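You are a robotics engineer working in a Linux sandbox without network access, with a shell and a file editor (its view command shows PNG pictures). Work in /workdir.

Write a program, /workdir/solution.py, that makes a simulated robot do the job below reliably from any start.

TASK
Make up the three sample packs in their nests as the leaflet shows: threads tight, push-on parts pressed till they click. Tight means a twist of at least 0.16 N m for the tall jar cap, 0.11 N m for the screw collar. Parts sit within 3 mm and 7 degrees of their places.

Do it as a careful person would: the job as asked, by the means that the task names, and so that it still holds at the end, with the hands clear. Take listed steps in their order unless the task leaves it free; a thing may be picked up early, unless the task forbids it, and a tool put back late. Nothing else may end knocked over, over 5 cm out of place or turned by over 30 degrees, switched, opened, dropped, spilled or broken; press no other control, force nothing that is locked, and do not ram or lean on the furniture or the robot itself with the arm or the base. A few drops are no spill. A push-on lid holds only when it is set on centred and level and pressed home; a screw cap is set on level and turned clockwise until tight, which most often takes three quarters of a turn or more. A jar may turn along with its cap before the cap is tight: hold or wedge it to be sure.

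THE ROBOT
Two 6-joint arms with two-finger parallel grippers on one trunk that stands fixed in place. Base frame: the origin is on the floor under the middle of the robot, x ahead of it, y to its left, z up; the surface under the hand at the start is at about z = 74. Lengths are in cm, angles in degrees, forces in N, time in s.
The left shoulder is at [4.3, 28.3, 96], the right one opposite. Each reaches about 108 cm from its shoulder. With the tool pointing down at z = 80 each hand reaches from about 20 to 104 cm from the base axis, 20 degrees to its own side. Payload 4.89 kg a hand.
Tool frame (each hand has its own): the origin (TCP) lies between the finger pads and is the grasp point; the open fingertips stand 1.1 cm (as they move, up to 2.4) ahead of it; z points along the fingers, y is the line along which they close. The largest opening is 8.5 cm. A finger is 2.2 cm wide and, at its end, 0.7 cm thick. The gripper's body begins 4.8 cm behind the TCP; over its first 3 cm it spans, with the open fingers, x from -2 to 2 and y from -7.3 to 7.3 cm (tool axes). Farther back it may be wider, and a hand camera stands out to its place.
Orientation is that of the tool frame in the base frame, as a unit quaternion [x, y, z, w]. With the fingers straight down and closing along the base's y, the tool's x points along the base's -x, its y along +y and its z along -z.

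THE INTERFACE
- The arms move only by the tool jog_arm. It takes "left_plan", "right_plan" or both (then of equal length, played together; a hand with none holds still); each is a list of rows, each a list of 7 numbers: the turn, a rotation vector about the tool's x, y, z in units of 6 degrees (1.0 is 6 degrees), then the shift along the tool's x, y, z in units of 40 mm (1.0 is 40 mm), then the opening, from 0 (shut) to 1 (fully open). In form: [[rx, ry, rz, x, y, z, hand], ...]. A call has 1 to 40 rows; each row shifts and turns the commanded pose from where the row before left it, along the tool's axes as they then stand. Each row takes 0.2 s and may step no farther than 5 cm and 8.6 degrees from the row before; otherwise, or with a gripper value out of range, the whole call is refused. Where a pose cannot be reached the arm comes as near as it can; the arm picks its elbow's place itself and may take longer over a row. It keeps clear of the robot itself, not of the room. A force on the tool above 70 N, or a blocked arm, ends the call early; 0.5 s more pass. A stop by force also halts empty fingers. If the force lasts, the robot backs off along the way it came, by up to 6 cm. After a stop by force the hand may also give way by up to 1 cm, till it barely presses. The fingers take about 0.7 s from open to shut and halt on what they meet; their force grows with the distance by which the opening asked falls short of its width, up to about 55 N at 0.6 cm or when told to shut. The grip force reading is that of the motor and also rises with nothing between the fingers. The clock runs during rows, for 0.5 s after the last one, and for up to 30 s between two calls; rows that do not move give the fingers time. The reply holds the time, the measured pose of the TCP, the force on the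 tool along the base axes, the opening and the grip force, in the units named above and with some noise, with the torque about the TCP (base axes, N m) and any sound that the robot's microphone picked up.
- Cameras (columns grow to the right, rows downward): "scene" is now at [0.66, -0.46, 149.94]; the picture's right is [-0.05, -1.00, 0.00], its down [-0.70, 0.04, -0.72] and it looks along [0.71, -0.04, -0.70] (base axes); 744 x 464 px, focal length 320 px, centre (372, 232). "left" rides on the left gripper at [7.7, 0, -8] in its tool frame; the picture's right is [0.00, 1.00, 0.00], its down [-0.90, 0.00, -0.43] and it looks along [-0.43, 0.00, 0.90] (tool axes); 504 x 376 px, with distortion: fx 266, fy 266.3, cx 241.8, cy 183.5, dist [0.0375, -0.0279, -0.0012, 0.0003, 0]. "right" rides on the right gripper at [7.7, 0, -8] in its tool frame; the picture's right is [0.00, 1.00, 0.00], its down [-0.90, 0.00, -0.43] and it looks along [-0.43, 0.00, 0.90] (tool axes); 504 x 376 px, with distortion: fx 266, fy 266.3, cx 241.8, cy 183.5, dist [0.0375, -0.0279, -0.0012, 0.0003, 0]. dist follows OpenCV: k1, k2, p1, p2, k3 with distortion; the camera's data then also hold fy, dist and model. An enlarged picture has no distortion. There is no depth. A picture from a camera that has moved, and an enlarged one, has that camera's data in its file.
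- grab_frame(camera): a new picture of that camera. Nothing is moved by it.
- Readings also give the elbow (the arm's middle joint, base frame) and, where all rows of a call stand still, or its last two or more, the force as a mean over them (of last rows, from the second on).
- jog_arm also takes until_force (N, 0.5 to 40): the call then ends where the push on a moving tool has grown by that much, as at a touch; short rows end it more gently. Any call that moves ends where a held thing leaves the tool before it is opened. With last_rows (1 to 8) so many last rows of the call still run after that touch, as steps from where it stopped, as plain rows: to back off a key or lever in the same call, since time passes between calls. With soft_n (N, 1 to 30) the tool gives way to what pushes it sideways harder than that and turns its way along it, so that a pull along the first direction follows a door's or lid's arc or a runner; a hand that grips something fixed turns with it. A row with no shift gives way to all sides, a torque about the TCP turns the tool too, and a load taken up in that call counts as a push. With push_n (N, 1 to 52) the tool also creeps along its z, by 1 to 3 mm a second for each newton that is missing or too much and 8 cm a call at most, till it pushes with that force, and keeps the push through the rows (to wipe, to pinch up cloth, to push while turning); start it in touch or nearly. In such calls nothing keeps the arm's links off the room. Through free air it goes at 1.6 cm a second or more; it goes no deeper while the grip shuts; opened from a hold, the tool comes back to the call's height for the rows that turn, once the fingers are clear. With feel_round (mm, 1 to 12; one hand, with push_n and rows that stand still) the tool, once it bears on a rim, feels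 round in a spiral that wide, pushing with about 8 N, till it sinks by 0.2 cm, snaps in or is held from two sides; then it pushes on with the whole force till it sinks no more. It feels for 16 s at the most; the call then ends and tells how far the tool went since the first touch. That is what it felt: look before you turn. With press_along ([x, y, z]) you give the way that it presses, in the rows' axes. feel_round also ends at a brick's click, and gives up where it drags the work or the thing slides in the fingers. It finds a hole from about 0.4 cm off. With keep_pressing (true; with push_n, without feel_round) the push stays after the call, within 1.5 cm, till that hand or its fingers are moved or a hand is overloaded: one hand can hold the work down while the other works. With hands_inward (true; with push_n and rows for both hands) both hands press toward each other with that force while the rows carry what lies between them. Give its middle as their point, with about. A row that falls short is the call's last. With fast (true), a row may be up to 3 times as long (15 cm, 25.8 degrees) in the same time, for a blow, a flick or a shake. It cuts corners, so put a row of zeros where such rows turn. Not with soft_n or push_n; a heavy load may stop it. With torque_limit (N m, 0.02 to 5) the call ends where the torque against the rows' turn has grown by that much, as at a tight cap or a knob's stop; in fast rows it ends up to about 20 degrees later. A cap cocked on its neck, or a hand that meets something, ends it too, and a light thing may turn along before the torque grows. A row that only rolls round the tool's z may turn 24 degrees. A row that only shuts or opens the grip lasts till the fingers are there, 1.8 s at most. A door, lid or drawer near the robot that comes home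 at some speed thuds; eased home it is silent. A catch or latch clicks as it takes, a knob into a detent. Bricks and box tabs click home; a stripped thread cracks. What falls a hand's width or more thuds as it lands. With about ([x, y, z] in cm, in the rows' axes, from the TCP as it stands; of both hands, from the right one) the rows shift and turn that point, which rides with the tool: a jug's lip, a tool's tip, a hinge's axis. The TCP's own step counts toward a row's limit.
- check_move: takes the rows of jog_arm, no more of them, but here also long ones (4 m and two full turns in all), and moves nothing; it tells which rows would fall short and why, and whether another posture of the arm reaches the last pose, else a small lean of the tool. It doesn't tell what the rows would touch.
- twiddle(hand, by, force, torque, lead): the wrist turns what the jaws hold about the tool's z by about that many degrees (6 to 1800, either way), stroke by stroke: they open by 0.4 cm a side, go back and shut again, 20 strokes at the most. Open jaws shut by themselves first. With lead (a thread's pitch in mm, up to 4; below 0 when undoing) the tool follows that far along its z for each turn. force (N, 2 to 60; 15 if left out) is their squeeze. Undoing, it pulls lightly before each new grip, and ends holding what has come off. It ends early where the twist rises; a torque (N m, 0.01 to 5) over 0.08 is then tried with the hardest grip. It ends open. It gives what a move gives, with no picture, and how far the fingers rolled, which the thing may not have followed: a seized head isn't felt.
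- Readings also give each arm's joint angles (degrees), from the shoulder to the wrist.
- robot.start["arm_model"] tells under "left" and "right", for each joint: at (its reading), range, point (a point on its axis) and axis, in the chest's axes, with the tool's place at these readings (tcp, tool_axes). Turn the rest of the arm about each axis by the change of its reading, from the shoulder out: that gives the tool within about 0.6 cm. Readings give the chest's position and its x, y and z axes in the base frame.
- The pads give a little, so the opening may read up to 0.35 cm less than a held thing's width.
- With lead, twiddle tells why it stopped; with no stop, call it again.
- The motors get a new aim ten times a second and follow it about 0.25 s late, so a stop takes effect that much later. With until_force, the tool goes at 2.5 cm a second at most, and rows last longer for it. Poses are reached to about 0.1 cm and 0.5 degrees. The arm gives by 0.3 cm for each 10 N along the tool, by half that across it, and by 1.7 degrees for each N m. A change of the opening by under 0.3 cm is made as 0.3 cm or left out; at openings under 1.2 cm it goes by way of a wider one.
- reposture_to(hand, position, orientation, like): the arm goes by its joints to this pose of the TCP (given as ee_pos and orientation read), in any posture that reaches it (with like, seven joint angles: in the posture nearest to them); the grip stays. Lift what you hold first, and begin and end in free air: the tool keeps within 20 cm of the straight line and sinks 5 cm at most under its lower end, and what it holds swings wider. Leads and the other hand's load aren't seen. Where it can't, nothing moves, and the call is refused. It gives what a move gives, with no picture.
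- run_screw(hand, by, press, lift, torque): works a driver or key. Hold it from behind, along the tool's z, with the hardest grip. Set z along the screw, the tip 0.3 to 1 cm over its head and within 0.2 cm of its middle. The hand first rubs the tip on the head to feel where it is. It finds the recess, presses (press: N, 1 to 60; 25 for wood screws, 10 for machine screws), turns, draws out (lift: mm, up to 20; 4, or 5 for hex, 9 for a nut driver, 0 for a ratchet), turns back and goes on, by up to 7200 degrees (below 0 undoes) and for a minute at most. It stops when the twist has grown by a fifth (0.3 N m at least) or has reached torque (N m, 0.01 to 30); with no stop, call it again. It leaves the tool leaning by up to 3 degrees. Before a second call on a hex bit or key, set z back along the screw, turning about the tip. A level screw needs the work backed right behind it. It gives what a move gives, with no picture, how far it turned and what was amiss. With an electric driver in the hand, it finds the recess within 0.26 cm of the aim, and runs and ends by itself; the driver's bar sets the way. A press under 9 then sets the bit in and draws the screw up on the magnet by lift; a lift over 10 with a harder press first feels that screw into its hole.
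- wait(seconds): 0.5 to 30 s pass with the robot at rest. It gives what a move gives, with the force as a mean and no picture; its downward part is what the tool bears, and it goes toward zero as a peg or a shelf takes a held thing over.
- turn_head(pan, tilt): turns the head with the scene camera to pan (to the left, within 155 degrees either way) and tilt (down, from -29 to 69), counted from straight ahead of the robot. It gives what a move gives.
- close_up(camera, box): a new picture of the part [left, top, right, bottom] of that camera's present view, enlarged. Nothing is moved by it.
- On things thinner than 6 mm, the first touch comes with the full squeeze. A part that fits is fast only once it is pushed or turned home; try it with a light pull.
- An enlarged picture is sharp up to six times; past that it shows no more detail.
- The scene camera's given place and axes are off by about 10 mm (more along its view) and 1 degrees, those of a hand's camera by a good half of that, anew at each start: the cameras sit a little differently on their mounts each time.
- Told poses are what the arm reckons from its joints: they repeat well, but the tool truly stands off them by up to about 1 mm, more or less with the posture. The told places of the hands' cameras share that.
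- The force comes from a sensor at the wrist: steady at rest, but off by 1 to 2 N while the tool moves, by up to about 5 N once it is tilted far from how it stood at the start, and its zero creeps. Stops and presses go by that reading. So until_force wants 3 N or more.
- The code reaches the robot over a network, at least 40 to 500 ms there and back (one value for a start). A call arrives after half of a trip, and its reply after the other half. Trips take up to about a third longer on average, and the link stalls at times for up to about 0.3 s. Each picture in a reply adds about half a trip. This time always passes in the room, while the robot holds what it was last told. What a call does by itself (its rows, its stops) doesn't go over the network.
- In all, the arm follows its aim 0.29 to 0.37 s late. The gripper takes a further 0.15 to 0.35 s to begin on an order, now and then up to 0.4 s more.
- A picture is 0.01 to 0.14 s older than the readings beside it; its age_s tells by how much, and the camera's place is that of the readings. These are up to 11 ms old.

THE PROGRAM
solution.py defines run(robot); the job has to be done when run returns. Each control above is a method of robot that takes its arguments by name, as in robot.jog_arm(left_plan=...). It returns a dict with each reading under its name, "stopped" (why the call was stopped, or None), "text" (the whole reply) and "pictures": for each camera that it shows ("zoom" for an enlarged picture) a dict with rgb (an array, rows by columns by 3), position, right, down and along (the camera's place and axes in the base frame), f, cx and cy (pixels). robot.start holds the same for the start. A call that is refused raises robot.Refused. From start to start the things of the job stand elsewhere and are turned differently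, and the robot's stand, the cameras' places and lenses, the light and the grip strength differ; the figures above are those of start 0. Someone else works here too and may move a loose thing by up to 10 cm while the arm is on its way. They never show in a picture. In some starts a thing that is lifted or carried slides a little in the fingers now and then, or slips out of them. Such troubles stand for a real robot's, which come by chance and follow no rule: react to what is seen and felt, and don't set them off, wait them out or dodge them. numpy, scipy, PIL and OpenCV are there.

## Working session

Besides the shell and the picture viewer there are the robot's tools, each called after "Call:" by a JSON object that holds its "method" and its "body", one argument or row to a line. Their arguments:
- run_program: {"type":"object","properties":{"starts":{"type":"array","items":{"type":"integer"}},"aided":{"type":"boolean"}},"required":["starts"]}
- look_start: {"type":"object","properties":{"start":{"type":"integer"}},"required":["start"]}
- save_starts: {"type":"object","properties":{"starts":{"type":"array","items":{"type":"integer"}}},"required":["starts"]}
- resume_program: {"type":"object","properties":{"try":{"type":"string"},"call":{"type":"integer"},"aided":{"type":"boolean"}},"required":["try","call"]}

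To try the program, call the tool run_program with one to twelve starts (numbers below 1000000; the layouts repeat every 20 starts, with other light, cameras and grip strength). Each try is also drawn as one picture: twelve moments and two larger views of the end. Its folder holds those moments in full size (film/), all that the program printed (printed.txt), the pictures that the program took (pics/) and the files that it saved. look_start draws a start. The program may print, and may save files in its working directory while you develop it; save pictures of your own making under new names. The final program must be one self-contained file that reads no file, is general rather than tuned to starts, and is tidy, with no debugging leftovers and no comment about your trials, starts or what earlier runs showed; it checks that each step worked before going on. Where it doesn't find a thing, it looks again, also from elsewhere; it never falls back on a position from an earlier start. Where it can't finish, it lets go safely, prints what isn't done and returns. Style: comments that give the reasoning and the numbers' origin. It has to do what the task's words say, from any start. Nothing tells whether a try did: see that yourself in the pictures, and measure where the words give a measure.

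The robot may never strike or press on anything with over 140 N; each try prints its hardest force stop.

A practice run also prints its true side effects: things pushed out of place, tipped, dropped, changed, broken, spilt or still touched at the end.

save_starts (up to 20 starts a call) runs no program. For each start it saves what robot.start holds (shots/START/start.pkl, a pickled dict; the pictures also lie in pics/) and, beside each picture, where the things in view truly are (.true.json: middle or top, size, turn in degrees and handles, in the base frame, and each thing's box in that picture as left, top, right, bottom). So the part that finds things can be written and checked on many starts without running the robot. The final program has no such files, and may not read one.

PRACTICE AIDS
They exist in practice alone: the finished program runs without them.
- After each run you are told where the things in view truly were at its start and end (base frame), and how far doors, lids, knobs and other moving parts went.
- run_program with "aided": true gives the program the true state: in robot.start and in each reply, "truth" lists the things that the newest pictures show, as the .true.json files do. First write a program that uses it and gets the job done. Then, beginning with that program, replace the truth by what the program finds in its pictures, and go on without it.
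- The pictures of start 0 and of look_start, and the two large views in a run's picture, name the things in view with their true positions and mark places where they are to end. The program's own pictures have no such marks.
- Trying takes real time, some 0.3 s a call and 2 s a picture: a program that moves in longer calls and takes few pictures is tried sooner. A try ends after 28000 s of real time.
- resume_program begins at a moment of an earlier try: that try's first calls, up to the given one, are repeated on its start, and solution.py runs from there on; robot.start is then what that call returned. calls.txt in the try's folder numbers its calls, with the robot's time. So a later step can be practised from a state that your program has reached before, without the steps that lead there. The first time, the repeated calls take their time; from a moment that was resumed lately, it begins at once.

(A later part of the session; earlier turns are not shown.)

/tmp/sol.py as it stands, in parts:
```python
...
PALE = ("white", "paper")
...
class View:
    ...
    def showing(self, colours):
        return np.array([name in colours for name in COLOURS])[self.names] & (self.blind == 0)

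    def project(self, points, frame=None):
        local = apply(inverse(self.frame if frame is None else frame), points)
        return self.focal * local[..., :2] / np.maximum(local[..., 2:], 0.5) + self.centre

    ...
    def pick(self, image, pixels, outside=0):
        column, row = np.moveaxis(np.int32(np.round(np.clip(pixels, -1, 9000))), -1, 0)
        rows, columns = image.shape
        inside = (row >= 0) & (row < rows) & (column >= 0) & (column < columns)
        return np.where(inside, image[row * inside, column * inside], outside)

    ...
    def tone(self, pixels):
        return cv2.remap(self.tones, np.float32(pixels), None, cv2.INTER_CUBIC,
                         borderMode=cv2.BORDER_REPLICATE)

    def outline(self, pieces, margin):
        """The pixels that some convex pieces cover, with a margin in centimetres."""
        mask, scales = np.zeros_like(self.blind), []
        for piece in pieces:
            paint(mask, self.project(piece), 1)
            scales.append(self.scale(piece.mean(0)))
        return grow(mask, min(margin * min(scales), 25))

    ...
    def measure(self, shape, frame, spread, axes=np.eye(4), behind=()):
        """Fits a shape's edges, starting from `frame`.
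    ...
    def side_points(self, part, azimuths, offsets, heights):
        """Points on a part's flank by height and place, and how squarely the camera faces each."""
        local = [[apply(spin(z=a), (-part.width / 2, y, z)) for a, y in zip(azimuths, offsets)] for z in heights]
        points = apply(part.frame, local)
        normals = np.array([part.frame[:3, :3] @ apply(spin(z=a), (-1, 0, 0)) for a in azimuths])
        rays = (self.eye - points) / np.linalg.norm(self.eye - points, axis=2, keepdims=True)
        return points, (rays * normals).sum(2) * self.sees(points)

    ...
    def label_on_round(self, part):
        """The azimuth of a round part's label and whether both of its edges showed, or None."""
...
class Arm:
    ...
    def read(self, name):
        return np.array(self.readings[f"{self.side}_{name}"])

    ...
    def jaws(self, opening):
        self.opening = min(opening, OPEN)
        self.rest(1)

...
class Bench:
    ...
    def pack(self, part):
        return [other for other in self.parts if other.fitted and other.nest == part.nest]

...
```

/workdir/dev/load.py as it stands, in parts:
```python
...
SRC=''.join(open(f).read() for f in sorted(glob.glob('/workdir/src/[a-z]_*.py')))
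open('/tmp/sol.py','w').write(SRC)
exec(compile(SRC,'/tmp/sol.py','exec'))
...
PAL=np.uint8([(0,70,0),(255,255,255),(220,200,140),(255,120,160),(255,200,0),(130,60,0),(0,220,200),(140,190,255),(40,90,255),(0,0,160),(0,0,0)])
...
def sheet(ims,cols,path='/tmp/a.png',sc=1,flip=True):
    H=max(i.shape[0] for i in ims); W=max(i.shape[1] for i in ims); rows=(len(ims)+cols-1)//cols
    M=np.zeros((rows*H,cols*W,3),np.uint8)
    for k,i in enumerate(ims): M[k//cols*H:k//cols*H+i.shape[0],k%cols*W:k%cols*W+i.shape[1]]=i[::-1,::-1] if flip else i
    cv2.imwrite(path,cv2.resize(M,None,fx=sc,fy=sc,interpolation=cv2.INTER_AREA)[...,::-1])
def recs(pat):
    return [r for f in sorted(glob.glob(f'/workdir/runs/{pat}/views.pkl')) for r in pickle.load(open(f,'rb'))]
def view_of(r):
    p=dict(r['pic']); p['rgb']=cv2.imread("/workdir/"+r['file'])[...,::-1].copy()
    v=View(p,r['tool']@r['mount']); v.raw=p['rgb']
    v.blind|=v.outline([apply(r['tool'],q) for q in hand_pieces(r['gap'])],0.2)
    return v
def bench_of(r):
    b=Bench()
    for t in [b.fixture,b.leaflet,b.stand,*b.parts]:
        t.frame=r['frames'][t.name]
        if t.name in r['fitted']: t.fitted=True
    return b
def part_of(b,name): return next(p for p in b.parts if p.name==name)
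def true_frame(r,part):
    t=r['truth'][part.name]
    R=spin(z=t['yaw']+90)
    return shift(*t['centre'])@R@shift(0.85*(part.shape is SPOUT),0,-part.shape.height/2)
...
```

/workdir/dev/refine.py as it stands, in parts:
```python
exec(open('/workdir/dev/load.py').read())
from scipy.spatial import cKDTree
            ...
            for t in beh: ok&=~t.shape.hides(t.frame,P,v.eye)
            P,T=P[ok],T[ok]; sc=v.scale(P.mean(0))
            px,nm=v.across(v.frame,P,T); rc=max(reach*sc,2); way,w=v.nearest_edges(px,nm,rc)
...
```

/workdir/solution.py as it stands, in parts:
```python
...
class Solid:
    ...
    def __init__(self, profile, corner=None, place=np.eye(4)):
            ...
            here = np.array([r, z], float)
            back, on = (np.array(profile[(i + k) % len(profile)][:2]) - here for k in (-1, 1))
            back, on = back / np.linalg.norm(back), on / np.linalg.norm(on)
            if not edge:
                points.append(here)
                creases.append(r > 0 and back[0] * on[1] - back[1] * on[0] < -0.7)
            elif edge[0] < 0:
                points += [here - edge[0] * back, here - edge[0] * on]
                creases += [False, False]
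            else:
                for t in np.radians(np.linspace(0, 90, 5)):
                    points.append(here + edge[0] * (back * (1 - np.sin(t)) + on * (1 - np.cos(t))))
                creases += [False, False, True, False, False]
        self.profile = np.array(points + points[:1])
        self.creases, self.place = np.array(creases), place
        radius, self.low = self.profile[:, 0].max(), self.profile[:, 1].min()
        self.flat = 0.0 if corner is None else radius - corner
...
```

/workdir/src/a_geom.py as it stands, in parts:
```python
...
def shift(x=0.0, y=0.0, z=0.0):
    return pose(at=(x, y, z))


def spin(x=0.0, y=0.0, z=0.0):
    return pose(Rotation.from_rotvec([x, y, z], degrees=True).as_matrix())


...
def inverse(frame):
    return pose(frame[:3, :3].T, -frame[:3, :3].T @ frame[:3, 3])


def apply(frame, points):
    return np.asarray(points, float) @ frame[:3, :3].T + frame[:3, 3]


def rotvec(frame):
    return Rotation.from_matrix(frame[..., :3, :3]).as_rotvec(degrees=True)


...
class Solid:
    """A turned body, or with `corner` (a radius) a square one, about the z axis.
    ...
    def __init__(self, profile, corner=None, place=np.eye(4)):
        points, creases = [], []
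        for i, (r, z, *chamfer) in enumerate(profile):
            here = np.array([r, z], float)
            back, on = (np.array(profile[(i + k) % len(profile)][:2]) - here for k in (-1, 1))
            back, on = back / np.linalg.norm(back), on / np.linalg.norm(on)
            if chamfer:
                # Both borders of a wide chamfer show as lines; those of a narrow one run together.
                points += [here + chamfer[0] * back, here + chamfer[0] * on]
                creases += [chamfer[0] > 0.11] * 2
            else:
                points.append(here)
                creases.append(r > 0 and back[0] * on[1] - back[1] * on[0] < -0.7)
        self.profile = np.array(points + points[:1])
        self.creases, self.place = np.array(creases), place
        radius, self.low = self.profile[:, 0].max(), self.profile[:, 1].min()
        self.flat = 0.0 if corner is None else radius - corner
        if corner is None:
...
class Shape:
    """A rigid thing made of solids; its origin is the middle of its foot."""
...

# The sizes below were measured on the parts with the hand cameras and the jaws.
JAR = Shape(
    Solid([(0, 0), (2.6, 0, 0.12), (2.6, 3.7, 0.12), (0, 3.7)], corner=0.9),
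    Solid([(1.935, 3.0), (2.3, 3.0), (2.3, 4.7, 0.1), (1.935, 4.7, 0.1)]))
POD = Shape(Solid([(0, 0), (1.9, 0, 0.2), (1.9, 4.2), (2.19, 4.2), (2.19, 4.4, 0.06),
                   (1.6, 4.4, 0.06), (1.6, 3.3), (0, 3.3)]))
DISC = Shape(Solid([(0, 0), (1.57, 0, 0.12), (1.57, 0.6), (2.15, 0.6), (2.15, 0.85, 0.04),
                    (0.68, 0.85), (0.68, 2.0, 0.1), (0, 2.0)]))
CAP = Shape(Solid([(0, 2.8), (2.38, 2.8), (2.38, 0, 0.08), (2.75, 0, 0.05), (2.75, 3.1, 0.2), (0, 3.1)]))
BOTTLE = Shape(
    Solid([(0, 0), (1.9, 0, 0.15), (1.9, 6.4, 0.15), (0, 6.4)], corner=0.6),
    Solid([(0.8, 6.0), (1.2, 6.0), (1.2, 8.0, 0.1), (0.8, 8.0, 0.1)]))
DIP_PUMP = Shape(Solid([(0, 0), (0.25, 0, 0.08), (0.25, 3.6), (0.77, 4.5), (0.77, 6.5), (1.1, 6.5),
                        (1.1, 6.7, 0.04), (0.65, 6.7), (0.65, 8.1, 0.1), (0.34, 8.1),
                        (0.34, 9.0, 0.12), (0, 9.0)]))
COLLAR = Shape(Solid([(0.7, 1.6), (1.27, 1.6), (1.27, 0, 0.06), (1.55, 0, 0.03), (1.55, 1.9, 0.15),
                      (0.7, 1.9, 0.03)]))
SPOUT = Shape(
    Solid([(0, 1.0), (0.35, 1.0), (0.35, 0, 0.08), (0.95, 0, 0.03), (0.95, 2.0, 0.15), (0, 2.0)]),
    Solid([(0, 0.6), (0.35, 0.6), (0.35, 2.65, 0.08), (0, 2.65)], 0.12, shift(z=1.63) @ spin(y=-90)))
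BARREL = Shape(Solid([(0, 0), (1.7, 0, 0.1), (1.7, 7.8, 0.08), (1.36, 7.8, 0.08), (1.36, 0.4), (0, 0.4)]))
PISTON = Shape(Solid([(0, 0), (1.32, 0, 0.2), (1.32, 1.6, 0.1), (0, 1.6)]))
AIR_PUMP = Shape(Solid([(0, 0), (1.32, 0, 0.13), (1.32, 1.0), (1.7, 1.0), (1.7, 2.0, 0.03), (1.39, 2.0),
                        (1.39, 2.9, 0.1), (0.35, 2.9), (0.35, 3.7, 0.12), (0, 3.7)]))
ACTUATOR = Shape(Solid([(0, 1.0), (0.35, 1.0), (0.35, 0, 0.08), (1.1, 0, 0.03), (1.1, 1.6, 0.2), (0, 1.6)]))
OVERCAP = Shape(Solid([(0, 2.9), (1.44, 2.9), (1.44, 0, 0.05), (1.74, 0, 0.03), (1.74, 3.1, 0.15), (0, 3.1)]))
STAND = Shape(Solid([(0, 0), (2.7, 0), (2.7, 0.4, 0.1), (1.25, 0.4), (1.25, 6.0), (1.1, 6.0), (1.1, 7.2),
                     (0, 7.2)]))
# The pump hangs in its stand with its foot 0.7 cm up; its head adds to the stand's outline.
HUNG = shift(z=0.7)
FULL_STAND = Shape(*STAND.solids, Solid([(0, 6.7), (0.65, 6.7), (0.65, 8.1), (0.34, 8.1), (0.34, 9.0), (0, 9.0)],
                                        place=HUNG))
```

```bash
cd /workdir; sed -i 's/            P,T=P\[ok\],T\[ok\]; sc=/            if ok.sum()<10: print("unseen",name,k); H[n+6*k:n+6*k+6,n+6*k:n+6*k+6]+=np.eye(6); continue\n            P,T=P[ok],T[ok]; sc=/' dev/refine.py;  export OPENBLAS_NUM_THREADS=1; (python3 dev/refine.py '01[56]*' 'jar cap' disc > /tmp/r1 &  python3 dev/refine.py '01[56]*' bottle > /tmp/r2; wait); cat /tmp/r1 /tmp/r2; grep -A8 "=== sealing" runs/015_start1/printed.txt | cut -c1-170;  grep -h "trying" runs/015*/printed.txt
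```

```text
unseen sealing disc 1
unseen sealing disc 1
unseen sealing disc 1
unseen sealing disc 1
unseen sealing disc 1
sealing disc 17 share 0.68 
  x0 [1.57 0.12 0.6  2.15 0.85 0.04 0.68 0.1 ] 
  x  [1.57  0.12  0.633 2.148 0.874 0.016 0.697 0.088] 
  sd [0.06  0.06  0.043 0.014 0.047 0.047 0.015 0.034] z 0.001
tall jar cap 15 share 0.62 
  x0 [2.75 0.05 0.15 3.1 ] 
  x  [2.735 0.055 0.13  3.126] 
  sd [0.009 0.043 0.012 0.023] z 0.0
square bottle 33 share 0.74 
  x0 [0.15 6.3  0.15 0.6  0.8  1.2  0.1  0.1 ] 
  x  [0.174 6.365 0.084 0.726 0.801 1.167 0.088 0.086] 
  sd [0.029 0.045 0.045 0.019 0.011 0.006 0.016 0.02 ] z 0.002
[ 280  477.6] fit =========== sealing disc
[ 283  485.3]     measure -> share 0.98 moved [-0.02 -0.03  0.02] [ 0. -0. -0.]
[ 283  485.3]   look_round -> True sealing disc at [50.62 37.41 75.02] yaw -0 tilt 0 ERR [ 0.02 -0.09  0.02] yaw 81 truetilt 0
[ 283  485.3]   plan -> left final=True pick yaw -0 slant 0 put yaw -30 open 3.0 goal [63.44 -0.47 79.75]
[ 285  489.3]     measure -> share 0.00 moved [0. 0. 0.] [0. 0. 0.]
trying again: the sealing disc is not where it was
[ 287  492.4]     measure -> share 0.99 moved [-0.03  0.01  0.01] [ 0. -0. -0.]
[ 287  492.4]   look_round -> True sealing disc at [48.83 28.75 75.01] yaw -0 tilt 0 ERR [ 0.03 -0.15  0.01] yaw 79 truetilt 0
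[ 287  492.4]   plan -> left final=True pick yaw -0 slant 0 put yaw -30 open 3.0 goal [63.44 -0.47 79.75]
trying again: the sealing disc is not where it was
```

```bash
cd /workdir; python3 - <<'EOF'
s=open('src/a_geom.py').read()
a=s.index("# The sizes below")
s=s[:a]+'''# The sizes below were measured on the parts with the hand cameras and the jaws.
JAR = Shape(
    Solid([(0, 0), (2.6, 0, 0.15), (2.6, 3.67, 0.13), (0, 3.67)], corner=0.87),
    Solid([(1.92, 3.0), (2.3, 3.0), (2.3, 4.7), (1.92, 4.7, 0.05)]))
POD = Shape(Solid([(0, 0), (1.9, 0, 0.2), (1.9, 4.2), (2.19, 4.2), (2.19, 4.4, 0.04),
                   (1.6, 4.4, 0.06), (1.6, 3.3), (0, 3.3)]))
DISC = Shape(Solid([(0, 0), (1.57, 0, 0.12), (1.57, 0.63), (2.15, 0.63), (2.15, 0.87),
                    (0.7, 0.87), (0.7, 2.0, 0.09), (0, 2.0)]))
CAP = Shape(Solid([(0, 2.8), (2.38, 2.8), (2.38, 0, 0.08), (2.74, 0, 0.05), (2.74, 3.12, 0.13), (0, 3.12)]))
BOTTLE = Shape(
    Solid([(0, 0), (1.9, 0, 0.17), (1.9, 6.4, 0.15), (0, 6.4)], corner=0.72),
    Solid([(0.8, 6.0), (1.17, 6.0), (1.17, 8.0, 0.09), (0.8, 8.0, 0.08)]))
PUMP_HEAD = [(0.65, 6.7), (0.65, 8.1, 0.08), (0.3, 8.1), (0.3, 9.0, 0.08), (0, 9.0)]
DIP_PUMP = Shape(Solid([(0, 0), (0.25, 0, 0.08), (0.25, 3.6), (0.77, 4.5), (0.77, 6.5), (1.11, 6.5),
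                        (1.11, 6.7, 0.04), *PUMP_HEAD]))
COLLAR = Shape(Solid([(0.7, 1.6), (1.27, 1.6), (1.27, 0, 0.06), (1.55, 0, 0.05), (1.55, 1.9, 0.1), (0.7, 1.9)]))
SPOUT = Shape(
    Solid([(0, 1.0), (0.35, 1.0), (0.35, 0, 0.08), (0.93, 0, 0.04), (0.93, 2.0, 0.13), (0, 2.0)]),
    Solid([(0, 0.6), (0.32, 0.6), (0.32, 2.61, 0.07), (0, 2.61)], 0.12, shift(z=1.55) @ spin(y=-90)))
BARREL = Shape(Solid([(0, 0), (1.7, 0, 0.1), (1.7, 7.8, 0.05), (1.4, 7.8, 0.05), (1.4, 0.4), (0, 0.4)]))
PISTON = Shape(Solid([(0, 0), (1.31, 0, 0.18), (1.31, 1.6, 0.12), (0, 1.6)]))
AIR_PUMP = Shape(Solid([(0, 0), (1.31, 0, 0.13), (1.31, 1.0), (1.69, 1.0), (1.69, 2.0), (1.37, 2.0),
                        (1.37, 2.9, 0.09), (0.34, 2.9), (0.34, 3.7, 0.09), (0, 3.7)]))
ACTUATOR = Shape(Solid([(0, 1.0), (0.35, 1.0), (0.35, 0, 0.08), (1.1, 0, 0.05), (1.1, 1.63, 0.15), (0, 1.63)]))
OVERCAP = Shape(Solid([(0, 2.9), (1.44, 2.9), (1.44, 0, 0.05), (1.73, 0), (1.73, 3.1, 0.12), (0, 3.1)]))
STAND = Shape(Solid([(0, 0), (2.7, 0), (2.7, 0.4, 0.05), (1.25, 0.4), (1.25, 6.0), (1.1, 6.0), (1.1, 7.2),
                     (0, 7.2)]))
# The pump hangs in its stand with its foot 0.7 cm up; its head adds to the stand's outline.
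HUNG = shift(z=0.7)
FULL_STAND = Shape(*STAND.solids, Solid([(0, 6.7), *PUMP_HEAD], place=HUNG))
'''
open('src/a_geom.py','w').write(s)
EOF
cat > /tmp/bias.py <<'EOF'
import glob,sys
exec(open('/workdir/dev/load.py').read().replace("open('/tmp/sol.py','w')","SRC=SRC.replace('chamfer[0] > 0.11','chamfer[0] > '+sys.argv[2]);open('/tmp/sol.py','w')"))
import collections
S=collections.defaultdict(list)
rng=np.random.default_rng(0)
for r in recs(sys.argv[1]):
    c=r['callers'][0]
    if not r['part'] or r['part'] not in r['fresh']: continue
    v=view_of(r); b=bench_of(r); p=part_of(b,r['part']); F=true_frame(r,p)
    if r['truth'][p.name]['tilt']>1: continue
    behind=[b.stand] if p.shape is DIP_PUMP and c in('take','look_round') else [b.fixture,*b.pack(p)] if c=='check' else []
    G,share=v.measure(p.shape,shift(*rng.normal(0,.1,3))@F,[.15,.15,.2,2,2,2 if p.period else 0],behind=behind)
    if share==0: continue
    d=apply(G,p.shape.middle)-apply(F,p.shape.middle)
    a=apply(F,p.shape.middle)-v.eye; a[2]=0; a/=np.linalg.norm(a); s=np.cross([0,0,1],a)
    rv=rotvec(G@inverse(F))
    S[p.name].append([d@a,d@s,d[2],rv@s,rv@a,share])
for k in sorted(S):
    A=np.array(S[k]); print(f'{k:17s}{len(A):3d}',' '.join(f'{m:+.2f}±{s:.2f}' for m,s in zip(A.mean(0),A.std(0))),'min %.2f'%A[:,-1].min())
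EOF
export OPENBLAS_NUM_THREADS=1; python3 /tmp/bias.py '01[56]*' 0.11 >/tmp/r1 & python3 /tmp/bias.py '01[56]*' 9 >/tmp/r2; wait; cat /tmp/r1; echo; cat /tmp/r2
```

```text
airless actuator  20 +0.01±0.04 +0.00±0.06 +0.05±0.08 +0.08±0.27 -0.04±0.12 +0.82±0.05 min 0.70
airless barrel    40 +0.02±0.07 +0.01±0.04 -0.04±0.09 -0.29±0.81 -0.14±0.33 +0.84±0.07 min 0.68
airless pump      20 +0.03±0.04 +0.02±0.04 -0.00±0.06 -0.12±0.80 +0.32±0.79 +0.83±0.04 min 0.78
blue overcap      20 +0.01±0.05 +0.01±0.06 +0.02±0.06 +0.02±0.28 +0.34±0.72 +0.88±0.05 min 0.76
dip tube pump     35 +0.03±0.05 +0.02±0.04 +0.00±0.05 -0.01±0.41 -0.09±0.23 +0.87±0.13 min 0.61
follower piston   15 +0.00±0.04 -0.01±0.03 +0.00±0.06 +0.75±0.89 +0.04±0.41 +0.83±0.03 min 0.79
refill pod        20 +0.01±0.05 +0.01±0.05 +0.02±0.03 -0.48±0.14 +0.03±0.19 +0.97±0.03 min 0.89
screw collar      16 +0.01±0.04 +0.02±0.04 -0.03±0.07 +0.11±0.46 -0.20±0.45 +0.81±0.08 min 0.68
sealing disc      21 -0.00±0.07 +0.01±0.08 +0.04±0.07 -0.00±0.49 +0.06±0.45 +0.92±0.06 min 0.81
spout head        16 -0.00±0.04 +0.03±0.04 +0.04±0.05 +0.14±0.45 +0.06±0.27 +0.81±0.04 min 0.70
square bottle     39 +0.04±0.06 +0.03±0.04 -0.00±0.06 -0.38±0.70 +0.05±0.31 +0.71±0.06 min 0.61
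square jar        34 +0.01±0.05 +0.01±0.06 +0.02±0.05 +0.01±0.15 -0.05±0.17 +0.89±0.03 min 0.84
tall jar cap      20 +0.02±0.05 +0.02±0.07 -0.01±0.06 +0.26±0.37 -0.14±0.33 +0.84±0.04 min 0.77

airless actuator  20 +0.01±0.04 -0.00±0.06 +0.03±0.07 -0.34±0.27 +0.03±0.12 +0.95±0.07 min 0.81
airless barrel    40 +0.02±0.07 +0.01±0.04 -0.04±0.09 -0.29±0.81 -0.14±0.33 +0.84±0.07 min 0.68
airless pump      20 +0.03±0.04 +0.02±0.04 -0.00±0.06 -0.12±0.80 +0.32±0.79 +0.83±0.04 min 0.78
blue overcap      20 +0.00±0.05 +0.01±0.06 +0.00±0.08 -0.50±0.61 +0.37±0.68 +0.95±0.05 min 0.84
dip tube pump     35 +0.03±0.05 +0.02±0.04 +0.00±0.05 -0.01±0.41 -0.09±0.23 +0.87±0.13 min 0.61
follower piston   15 +0.02±0.05 -0.01±0.03 -0.05±0.07 +0.08±0.46 -0.03±0.17 +0.98±0.03 min 0.93
refill pod        20 +0.01±0.05 +0.01±0.05 +0.02±0.03 -0.48±0.14 +0.03±0.19 +0.97±0.03 min 0.89
screw collar      16 +0.01±0.04 +0.02±0.04 -0.03±0.07 +0.11±0.46 -0.20±0.45 +0.81±0.08 min 0.68
sealing disc      21 -0.00±0.07 +0.01±0.08 +0.04±0.07 -0.00±0.49 +0.06±0.45 +0.92±0.06 min 0.81
spout head        16 +0.02±0.04 +0.03±0.04 -0.01±0.04 -0.26±0.57 +0.01±0.20 +0.90±0.04 min 0.83
square bottle     39 +0.06±0.06 +0.02±0.04 -0.03±0.06 -0.28±0.48 +0.02±0.40 +0.83±0.05 min 0.75
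square jar        34 +0.01±0.05 +0.01±0.06 +0.01±0.04 +0.07±0.17 -0.03±0.16 +0.91±0.04 min 0.85
tall jar cap      20 +0.02±0.05 +0.02±0.07 -0.03±0.08 -0.23±0.49 -0.00±0.29 +0.91±0.05 min 0.83
```

```bash
cd /workdir; python3 - <<'EOF'
s=open('src/a_geom.py').read()
s=s.replace('''                # Both borders of a wide chamfer show as lines; those of a narrow one run together.
''','').replace("creases += [chamfer[0] > 0.11] * 2","creases += [False, False]")
open('src/a_geom.py','w').write(s)
EOF
cat > /tmp/t.py <<'EOF'
exec(open('/workdir/dev/load.py').read())
ims=[]
for r in recs('01[56]*'):
    if r['part']!='airless barrel' or r['callers'][0] not in('find_front','check'): continue
    v=view_of(r); b=bench_of(r); p=part_of(b,r['part']); F=true_frame(r,p)
    G,_=v.measure(p.shape,F,[.1,.1,.07,0,0,0],behind=[b.fixture] if r['callers'][0]=='check' else [])
    p.frame=G
    az=np.arange(-90,90.); hs=np.arange(7.8,0,-.04)
    P,f=v.side_points(p,az,0*az,hs)
    im=cv2.remap(v.raw,np.float32(v.project(P)),None,cv2.INTER_LINEAR)*(f>0)[...,None]
    im=np.uint8(im); im[:8,90]=(255,0,0); im[-8:,90]=(255,0,0)
    print(r['run'][-8:],r['n'],r['callers'][0],v.label_on_round(p))
    if (f>0).mean()>.3: ims.append(im)
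sheet(ims,7,sc=1.2,flip=False)
EOF
python3 /tmp/t.py
```

```text
5_start1 83 find_front (np.float64(14.0), np.False_)
5_start1 85 find_front (np.float64(0.0), np.True_)
5_start1 104 check (np.float64(0.5), np.True_)
5_start2 78 find_front (np.float64(11.0), np.False_)
5_start2 80 find_front (np.float64(-0.5), np.True_)
5_start2 98 check (np.float64(-5.5), np.True_)
5_start2 115 check (np.float64(-7.0), np.True_)
6_start0 82 find_front None
6_start0 84 find_front None
6_start0 86 find_front (np.float64(0.5), np.True_)
6_start0 102 check (np.float64(0.0), np.True_)
6_start3 88 find_front (np.float64(11.0), np.False_)
6_start3 90 find_front (np.float64(-2.0), np.True_)
6_start3 109 check (np.float64(-0.5), np.True_)
6_start4 83 find_front None
6_start4 85 find_front None
6_start4 87 find_front (np.float64(3.0), np.True_)
6_start4 103 check (np.float64(-3.5), np.True_)
6_start4 117 check (np.float64(-3.5), np.True_)
6_start7 88 find_front (np.float64(53.0), np.False_)
```

View /tmp/a.png

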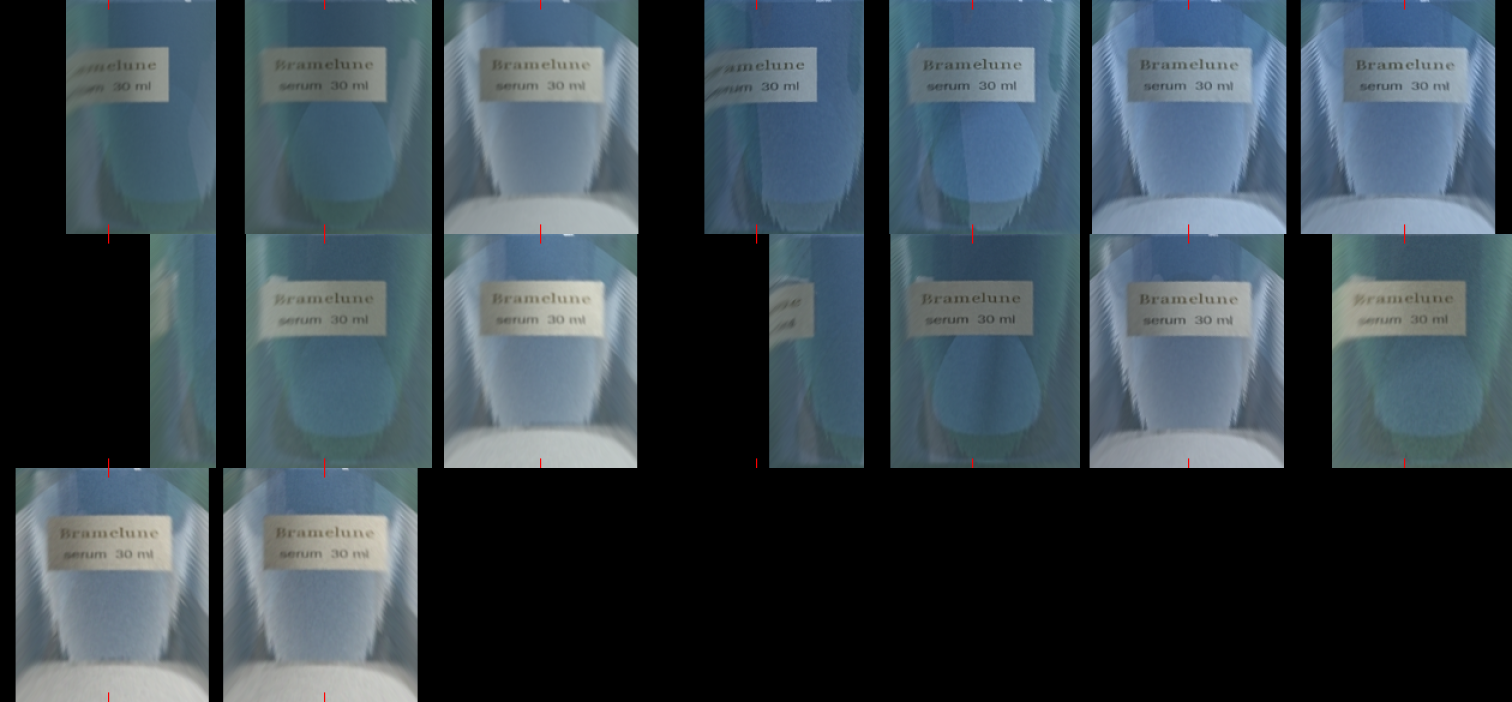

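```bash
cd /workdir; cat > /tmp/t.py <<'EOF'
exec(open('/workdir/dev/load.py').read())
ims=[]
for name,H in (('square jar',3.7),('square bottle',6.4)):
  for r in recs('01[56]*'):
    if r['part']!=name or r['callers'][0] not in('find_front','check'): continue
    v=view_of(r); b=bench_of(r); p=part_of(b,r['part']); F=true_frame(r,p)
    G,_=v.measure(p.shape,F,[.1,.1,.07,0,0,1],behind=[b.fixture] if r['callers'][0]=='check' else [])
    p.frame=G; out=[]
    for face in (0,90,180,270):
        ys=np.linspace(p.width/2,-p.width/2,150); hs=np.linspace(H,0,150)
        P,f=v.side_points(p,[face]*150,ys,hs)
        if f.mean()>.1:
            low,high,half=p.label
            pts,fa=v.side_points(p,[face]*40,np.linspace(-half,half,40),np.linspace(low,high,40))
            rows=v.tone(v.project(pts)).mean((1,2)); sm=np.polyval(np.polyfit(np.arange(40),rows,2),np.arange(40))
            out.append((face,round(float(fa.min()),2),round(float(np.ptp(rows/sm)),3) if 'jar' in name else round(float(v.pick(v.showing(PALE),v.project(pts)).mean()),2)))
            if face==0 or 'jar' in name: ims.append(cv2.remap(v.raw,np.float32(v.project(P)),None,cv2.INTER_LINEAR))
    print(name,r['run'][-8:],r['n'],r['callers'][0],out)
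r=[r for r in recs('016_start7') if r['n']==88][0]
ims.append(cv2.resize(view_of(r).raw[::-1,::-1],(150,112)))
sheet(ims,10,sc=1,flip=False)
EOF
python3 /tmp/t.py
```

```text
square jar 5_start1 37 find_front [(0, 0.49, 0.104)]
square jar 5_start1 55 check [(0, 0.49, 0.099)]
square jar 5_start2 33 find_front [(0, 0.49, 0.092)]
square jar 5_start2 49 check [(0, 0.49, 0.099)]
square jar 6_start0 34 find_front [(0, 0.49, 0.083)]
square jar 6_start0 52 check [(0, 0.48, 0.083)]
square jar 6_start3 37 find_front [(90, 0.49, 0.004)]
square jar 6_start3 39 find_front [(180, 0.49, 0.006)]
square jar 6_start3 41 find_front [(0, 0.49, 0.094)]
square jar 6_start3 60 check [(0, 0.49, 0.097)]
square jar 6_start4 35 find_front [(0, 0.49, 0.096)]
square jar 6_start4 54 check [(0, 0.49, 0.091)]
square jar 6_start7 40 find_front [(90, 0.48, 0.006)]
square jar 6_start7 42 find_front [(180, 0.49, 0.004)]
square jar 6_start7 44 find_front [(0, 0.49, 0.09)]
square jar 6_start7 63 check [(0, 0.48, 0.092)]
square bottle 5_start1 60 find_front [(270, 0.51, 0.0)]
square bottle 5_start1 62 find_front [(0, 0.51, 0.7)]
square bottle 5_start1 79 check [(0, 0.51, 0.68)]
square bottle 5_start2 54 find_front [(90, 0.5, 0.0)]
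square bottle 5_start2 56 find_front [(180, 0.52, 0.0)]
square bottle 5_start2 58 find_front [(0, 0.53, 0.71)]
square bottle 5_start2 74 check [(0, 0.5, 0.7)]
square bottle 6_start0 56 find_front [(270, 0.51, 0.0)]
square bottle 6_start0 58 find_front [(0, 0.51, 0.7)]
square bottle 6_start0 78 check [(0, 0.5, 0.69)]
square bottle 6_start3 65 find_front [(270, 0.5, 0.0)]
square bottle 6_start3 67 find_front [(0, 0.51, 0.7)]
square bottle 6_start3 84 check [(0, 0.5, 0.69)]
square bottle 6_start4 59 find_front [(90, 0.5, 0.0)]
square bottle 6_start4 61 find_front [(180, 0.51, 0.0)]
square bottle 6_start4 63 find_front [(0, 0.52, 0.74)]
square bottle 6_start4 79 check [(0, 0.5, 0.71)]
square bottle 6_start7 67 find_front [(90, 0.51, 0.0)]
square bottle 6_start7 69 find_front [(180, 0.51, 0.0)]
square bottle 6_start7 71 find_front [(0, 0.52, 0.72)]
square bottle 6_start7 84 check [(0, 0.5, 0.7)]
```

View /tmp/a.png

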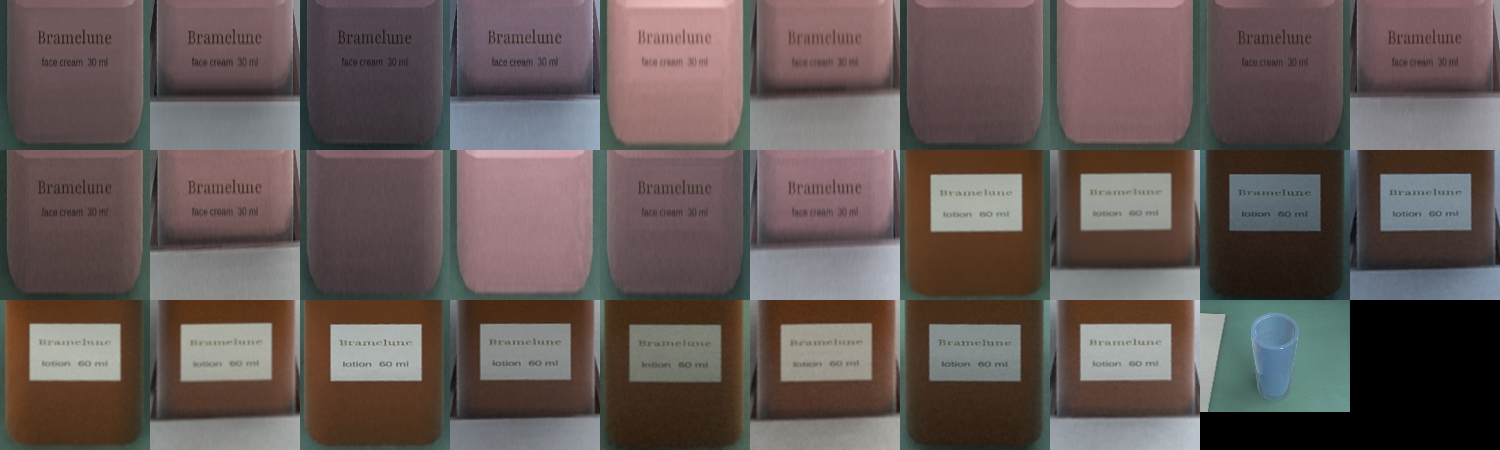

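```bash
cd /workdir; cat > dev/screwlog.py <<'EOF'
import pickle,sys,numpy as np
L=pickle.load(open(sys.argv[1]+'/log.pkl','rb'))
for n in range(int(sys.argv[2]),int(sys.argv[3])+1):
    name,kw,r=L[n]
    if name!='jog_arm': continue
    s='left' if 'left_plan' in kw else 'right'; P=np.array(kw[s+'_plan'])
    print(n,f"t{r['time']:.1f} rows {len(P)} rz {6*P[:,2].sum():.0f} open {P[-1,6]:.2f}",[k for k in kw if 'plan' not in k],'j6',r[s+'_joint angles'][-1],r[s+'_ee_pos'],'F',r[s+'_force'],'T',r[s+'_wrist_torque'][2],'gap',r[s+'_finger_gap'],(r['stopped'] or '')[:17], [l for l in r['text'].split('\n') if 'heard' in l] or '')
EOF
python3 dev/screwlog.py runs/016_start3 198 232; python3 dev/screwlog.py runs/016_start3 278 285; python3 dev/screwlog.py runs/016_start4 274 294
```

```text
198 t399.5 rows 3 rz -0 open 0.00 [] j6 30.7 [73.53, -8.94, 89.19] F [0.6, 0.2, 0.2] T 0.0 gap 3.08  
199 t400.7 rows 2 rz -0 open 0.00 [] j6 30.6 [73.46, -8.94, 89.19] F [1.0, 0.5, -0.1] T -0.03 gap 3.08  
200 t405.2 rows 17 rz -0 open 0.00 ['until_force'] j6 30.5 [73.46, -8.99, 85.32] F [1.1, 0.0, 1.0] T -0.01 gap 3.08 stopped in row 17 
201 t409.9 rows 17 rz 136 open 0.00 ['push_n', 'torque_limit'] j6 166.7 [73.47, -8.99, 85.22] F [1.2, 0.0, 5.0] T 0.02 gap 3.08  
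202 t411.9 rows 1 rz 0 open 0.48 [] j6 166.7 [73.47, -8.99, 85.23] F [0.7, 0.1, 0.1] T -0.01 gap 4.08  
203 t415.7 rows 15 rz -320 open 0.48 [] j6 -153.7 [73.44, -9.01, 84.96] F [0.8, 0.0, 0.3] T 0.01 gap 4.08  
204 t417.0 rows 2 rz -0 open 0.48 [] j6 -153.4 [73.41, -8.94, 84.96] F [0.1, -0.1, 0.1] T -0.02 gap 4.08  
205 t418.3 rows 2 rz -0 open 0.48 [] j6 -153.5 [73.43, -9.03, 84.96] F [0.5, 0.0, 0.1] T -0.02 gap 4.08  
206 t419.5 rows 2 rz -0 open 0.48 [] j6 -153.4 [73.45, -8.91, 84.93] F [0.4, 0.0, 0.1] T 0.0 gap 4.08  
207 t421.2 rows 1 rz 0 open 0.00 [] j6 -153.3 [73.46, -8.94, 84.94] F [0.6, 0.5, 0.4] T -0.02 gap 3.08  
208 t430.5 rows 40 rz 320 open 0.00 ['push_n', 'torque_limit'] j6 166.5 [73.44, -8.99, 84.73] F [-0.8, -1.3, 4.4] T 0.01 gap 3.08  
209 t432.4 rows 1 rz 0 open 0.48 [] j6 166.5 [73.44, -9.0, 84.73] F [0.6, 0.2, 0.4] T -0.02 gap 4.08  
210 t436.3 rows 15 rz -320 open 0.48 [] j6 -153.4 [73.4, -8.95, 84.46] F [0.8, 0.1, 0.4] T -0.03 gap 4.08  
211 t437.6 rows 2 rz -0 open 0.48 [] j6 -153.4 [73.41, -8.94, 84.47] F [0.9, 0.7, 0.0] T -0.03 gap 4.08  
212 t438.8 rows 2 rz -0 open 0.48 [] j6 -153.5 [73.52, -9.07, 84.48] F [0.4, 0.4, 0.2] T -0.03 gap 4.08  
213 t440.1 rows 2 rz -0 open 0.48 [] j6 -154.0 [73.41, -8.99, 84.47] F [0.6, 0.1, 0.0] T -0.02 gap 4.08  
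214 t441.5 rows 1 rz 0 open 0.00 [] j6 -154.0 [73.41, -8.98, 84.48] F [0.7, 0.1, 0.1] T -0.02 gap 3.05  
215 t446.6 rows 40 rz 320 open 0.00 ['push_n', 'torque_limit'] j6 2.8 [73.51, -8.91, 84.39] F [1.0, 0.3, 0.5] T -0.11 gap 3.05 stopped in row 22 
216 t448.1 rows 3 rz 4 open 0.00 [] j6 6.6 [73.52, -8.91, 84.38] F [0.9, -0.4, 0.1] T -0.02 gap 3.05  
217 t449.3 rows 20 rz 160 open 0.00 ['push_n', 'torque_limit'] j6 10.1 [73.53, -8.92, 84.37] F [0.8, 0.1, 0.4] T -0.09 gap 3.05 stopped in row 2  
218 t450.8 rows 3 rz 4 open 0.00 [] j6 13.8 [73.54, -8.92, 84.37] F [0.7, 0.1, -0.2] T -0.05 gap 3.05  
219 t452.0 rows 19 rz 152 open 0.00 ['push_n', 'torque_limit'] j6 16.8 [73.56, -8.94, 84.37] F [0.5, 0.2, 0.7] T -0.07 gap 3.05 stopped in row 2  
220 t453.5 rows 3 rz 4 open 0.00 [] j6 20.4 [73.56, -8.93, 84.38] F [0.8, -0.2, 0.3] T -0.02 gap 3.05  
221 t454.8 rows 18 rz 144 open 0.00 ['push_n', 'torque_limit'] j6 23.8 [73.57, -8.96, 84.37] F [0.8, 0.1, 0.9] T -0.09 gap 3.05 stopped in row 2  
222 t456.2 rows 3 rz 4 open 0.00 [] j6 27.9 [73.57, -8.95, 84.36] F [0.5, 0.4, 0.3] T -0.01 gap 3.05  
223 t457.6 rows 17 rz 136 open 0.00 ['push_n', 'torque_limit'] j6 35.7 [73.58, -8.97, 84.36] F [0.6, 0.5, 0.6] T -0.15 gap 3.05 stopped in row 3  
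224 t459.1 rows 3 rz 4 open 0.00 [] j6 39.4 [73.58, -8.97, 84.35] F [0.7, 0.3, 0.3] T -0.02 gap 3.05  
225 t460.3 rows 15 rz 120 open 0.00 ['push_n', 'torque_limit'] j6 42.3 [73.58, -8.98, 84.36] F [0.6, 0.2, 1.0] T -0.13 gap 3.05 stopped in row 2  
226 t461.8 rows 3 rz 4 open 0.00 [] j6 45.9 [73.58, -8.98, 84.35] F [0.9, 0.2, 0.1] T -0.01 gap 3.05  
227 t463.0 rows 15 rz 120 open 0.00 ['push_n', 'torque_limit'] j6 48.3 [73.57, -8.99, 84.35] F [0.8, 0.3, 0.7] T -0.05 gap 3.05 stopped in row 2  
228 t464.5 rows 3 rz 4 open 0.00 [] j6 52.3 [73.57, -8.99, 84.35] F [0.5, -0.1, 0.0] T -0.01 gap 3.05  
229 t465.7 rows 14 rz 112 open 0.00 ['push_n', 'torque_limit'] j6 54.4 [73.58, -9.0, 84.36] F [0.9, 0.3, 0.0] T -0.17 gap 3.05 stopped in row 2  
230 t467.2 rows 3 rz 4 open 0.00 [] j6 58.2 [73.58, -9.0, 84.35] F [0.7, 0.3, 0.0] T -0.02 gap 3.05  
231 t468.4 rows 13 rz 104 open 0.00 ['push_n', 'torque_limit'] j6 61.1 [73.57, -9.01, 84.36] F [0.5, 0.2, 0.6] T -0.19 gap 3.05 stopped in row 2  
232 t469.9 rows 3 rz 4 open 0.00 [] j6 64.6 [73.57, -9.01, 84.35] F [0.7, 0.1, 0.0] T -0.03 gap 3.05  
278 t534.8 rows 37 rz 296 open 0.00 ['push_n', 'torque_limit'] j6 -129.9 [73.65, -9.09, 84.36] F [1.3, 0.3, 0.7] T -0.13 gap 3.08 stopped in row 2  
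279 t536.4 rows 3 rz 4 open 0.00 [] j6 -125.8 [73.64, -9.09, 84.36] F [1.1, 0.3, -0.2] T -0.03 gap 3.08  
280 t537.6 rows 36 rz 288 open 0.00 ['push_n', 'torque_limit'] j6 -123.8 [73.69, -9.19, 84.36] F [1.2, -0.3, 0.7] T -0.09 gap 3.08 stopped in row 2  
281 t539.1 rows 3 rz 4 open 0.00 [] j6 -119.8 [73.68, -9.18, 84.35] F [0.8, 0.0, 0.5] T -0.03 gap 3.08  
282 t540.3 rows 35 rz 280 open 0.00 ['push_n', 'torque_limit'] j6 -117.7 [73.68, -9.22, 84.35] F [0.8, 0.4, 0.6] T -0.02 gap 3.05 stopped in row 2  
283 t541.8 rows 3 rz 4 open 0.00 [] j6 -113.9 [73.68, -9.22, 84.35] F [0.6, 0.3, 0.5] T -0.03 gap 3.05  
284 t543.0 rows 35 rz 280 open 0.00 ['push_n', 'torque_limit'] j6 -112.5 [73.67, -9.23, 84.34] F [0.6, 0.2, 0.6] T -0.03 gap 3.08 stopped in row 2  
285 t544.5 rows 3 rz 4 open 0.00 [] j6 -108.9 [73.67, -9.23, 84.36] F [1.4, -0.9, 0.2] T 0.3 gap 3.08  
274 t552.5 rows 2 rz -0 open 0.00 [] j6 -7.1 [68.48, -0.45, 85.06] F [0.4, -0.1, -0.3] T 0.01 gap 5.4  
275 t553.8 rows 2 rz 0 open 0.00 [] j6 -6.5 [68.49, -0.36, 85.05] F [-0.4, -0.6, -0.2] T 0.0 gap 5.4  
276 t557.3 rows 13 rz -0 open 0.00 ['until_force'] j6 -6.5 [68.46, -0.33, 82.32] F [0.8, -0.1, 0.2] T 0.0 gap 5.4 stopped in row 13 
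277 t565.2 rows 21 rz 168 open 0.00 ['push_n', 'torque_limit'] j6 161.2 [68.48, -0.38, 82.18] F [-1.0, -1.0, 5.6] T 0.04 gap 5.4  
278 t567.0 rows 1 rz 0 open 0.76 [] j6 161.2 [68.47, -0.38, 82.18] F [-0.1, -0.3, -0.6] T 0.0 gap 6.51  
279 t570.9 rows 15 rz -320 open 0.76 [] j6 -158.8 [68.48, -0.37, 81.91] F [-0.4, 0.2, -0.3] T 0.0 gap 6.51  
280 t572.1 rows 2 rz -0 open 0.76 [] j6 -158.7 [68.49, -0.37, 81.92] F [-0.4, 0.4, -0.1] T 0.01 gap 6.51  
281 t573.4 rows 2 rz -0 open 0.76 [] j6 -158.5 [68.4, -0.25, 81.9] F [0.1, -0.8, -0.9] T 0.01 gap 6.51  
282 t574.7 rows 2 rz -0 open 0.76 [] j6 -158.7 [68.52, -0.24, 81.91] F [0.1, -0.3, -1.3] T 0.02 gap 6.51  
283 t577.0 rows 1 rz 0 open 0.00 [] j6 -158.7 [68.52, -0.29, 81.94] F [0.1, 0.0, -0.9] T 0.0 gap 5.44  
284 t588.0 rows 40 rz 320 open 0.00 ['push_n', 'torque_limit'] j6 160.9 [68.52, -0.34, 81.65] F [-1.6, -3.7, 5.8] T 0.04 gap 5.44  
285 t589.9 rows 1 rz 0 open 0.76 [] j6 161.0 [68.52, -0.34, 81.66] F [-0.3, -0.2, -0.5] T 0.01 gap 6.55  
286 t593.8 rows 15 rz -112 open 0.76 [] j6 48.9 [68.5, -0.22, 81.41] F [-0.4, -1.3, -0.5] T 0.01 gap 6.55  
287 t595.0 rows 2 rz 0 open 0.76 [] j6 49.0 [68.49, -0.3, 81.43] F [-0.4, -0.8, 0.0] T 0.0 gap 6.55  
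288 t597.4 rows 1 rz 0 open 0.00 [] j6 49.0 [68.49, -0.32, 81.45] F [-0.6, -0.7, 0.1] T 0.01 gap 5.44  
289 t599.7 rows 14 rz 112 open 0.00 ['push_n', 'torque_limit'] j6 81.4 [68.48, -0.33, 81.42] F [0.6, 0.4, 0.5] T -0.01 gap 5.44 stopped in row 5  
290 t601.3 rows 3 rz 4 open 0.00 [] j6 85.1 [68.49, -0.35, 81.42] F [0.7, -0.8, -0.5] T 0.15 gap 5.44  
291 t602.8 rows 3 rz 4 open 0.00 [] j6 89.0 [68.49, -0.35, 81.42] F [-0.1, -0.2, -0.9] T 0.19 gap 5.44  
292 t604.3 rows 3 rz 4 open 0.00 [] j6 92.6 [68.5, -0.35, 81.41] F [-0.1, 0.1, -1.2] T 0.27 gap 5.44  
293 t605.9 rows 3 rz 4 open 0.00 [] j6 96.6 [68.5, -0.35, 81.41] F [-0.2, -0.1, 0.1] T 0.28 gap 5.44  
294 t607.4 rows 3 rz 4 open 0.00 [] j6 100.7 [68.5, -0.35, 81.41] F [0.4, -1.1, -0.8] T 0.31 gap 5.44  
```

```bash
cd /workdir; cat > /tmp/t.py <<'EOF'
exec(open('/workdir/dev/load.py').read())
ims=[];im2=[]
for r in recs('01[56]*'):
    if r['part']!='follower piston' or r['callers'][0]!='check': continue
    v=view_of(r); ims.append(v.raw[:,120:400]); im2.append(PAL[v.names][:,120:400]); print(r['truth']['follower piston'])
sheet(ims+im2,5,sc=.9)
EOF
python3 /tmp/t.py; grep -A14 "=== follower" runs/016_start3/printed.txt | grep -v measure | cut -c1-180
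```

```text
{'name': 'follower piston', 'centre': [63.5, -17.7, 76.6], 'size': [2.6, 2.6, 1.6], 'yaw': -123.0, 'tilt': 0, 'foot_top_z': [75.8, 77.4]}
{'name': 'follower piston', 'centre': [73.5, -2.6, 76.6], 'size': [2.6, 2.6, 1.6], 'yaw': -19.0, 'tilt': 0, 'foot_top_z': [75.8, 77.4]}
{'name': 'follower piston', 'centre': [78.4, -7.7, 76.6], 'size': [2.6, 2.6, 1.6], 'yaw': 22.0, 'tilt': 0, 'foot_top_z': [75.8, 77.4]}
{'name': 'follower piston', 'centre': [73.5, -17.7, 76.6], 'size': [2.6, 2.6, 1.6], 'yaw': -133.0, 'tilt': 0, 'foot_top_z': [75.8, 77.4]}
{'name': 'follower piston', 'centre': [68.5, -17.6, 76.6], 'size': [2.6, 2.6, 1.6], 'yaw': -120.0, 'tilt': 0, 'foot_top_z': [75.8, 77.4]}
[ 145  298.4] fit =========== follower piston
[ 147  303.6]   look_round -> True follower piston at [ 87.69 -55.82  74.79] yaw 0 tilt 0 ERR [-0.01 -0.02 -0.01] yaw 73 truetilt 0
[ 147  303.6]   plan -> right final=True pick yaw 0 slant 0 put yaw 30 open 4.2 goal [ 73.57 -17.51  75.8 ]
[ 151  311.4]     jog 3 {'until_force': 8} z 77.06 F [0.5, -0.1, 0.6] Tz -0.02 gap 4.24  
[ 155  317.4]   take -> follower piston at [ 87.64 -55.75  74.73] yaw 0 tilt 0 ERR [-0.06  0.05 -0.17] yaw 73 truetilt 0 gap 2.65 hold [-0.04  0.    3.09 -0.34 -0.11 -0.11]
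[ 157  321.9]     check_hold -> True follower piston at [ 73.55 -17.52  85.22] yaw 30 tilt 0 ERR [ 0.05  0.08 -0.08] yaw 73 truetilt 0 hold [-0.11  0.03  3.17]
[ 157  321.9]   line_up -> [-0.09 -0.1   0.  ]
[ 162  330.1]     jog 7 {'until_force': 5} z 85.6 F [0.7, 0.0, 0.3] Tz -0.01 gap 2.65 stopped in row 7 (right hand): the force on the tool changed by as muc 
[ 162  330.1]   insert -> True left [-0.01  0.    6.63]
[ 166  336.6]   check -> True follower piston at [ 73.57 -17.51  76.6 ] yaw 30 tilt 0 ERR [0.07 0.19 0.  ] yaw 73 truetilt 0 off seat [ 0.    0.    0.    0.    0.   30.27]
```

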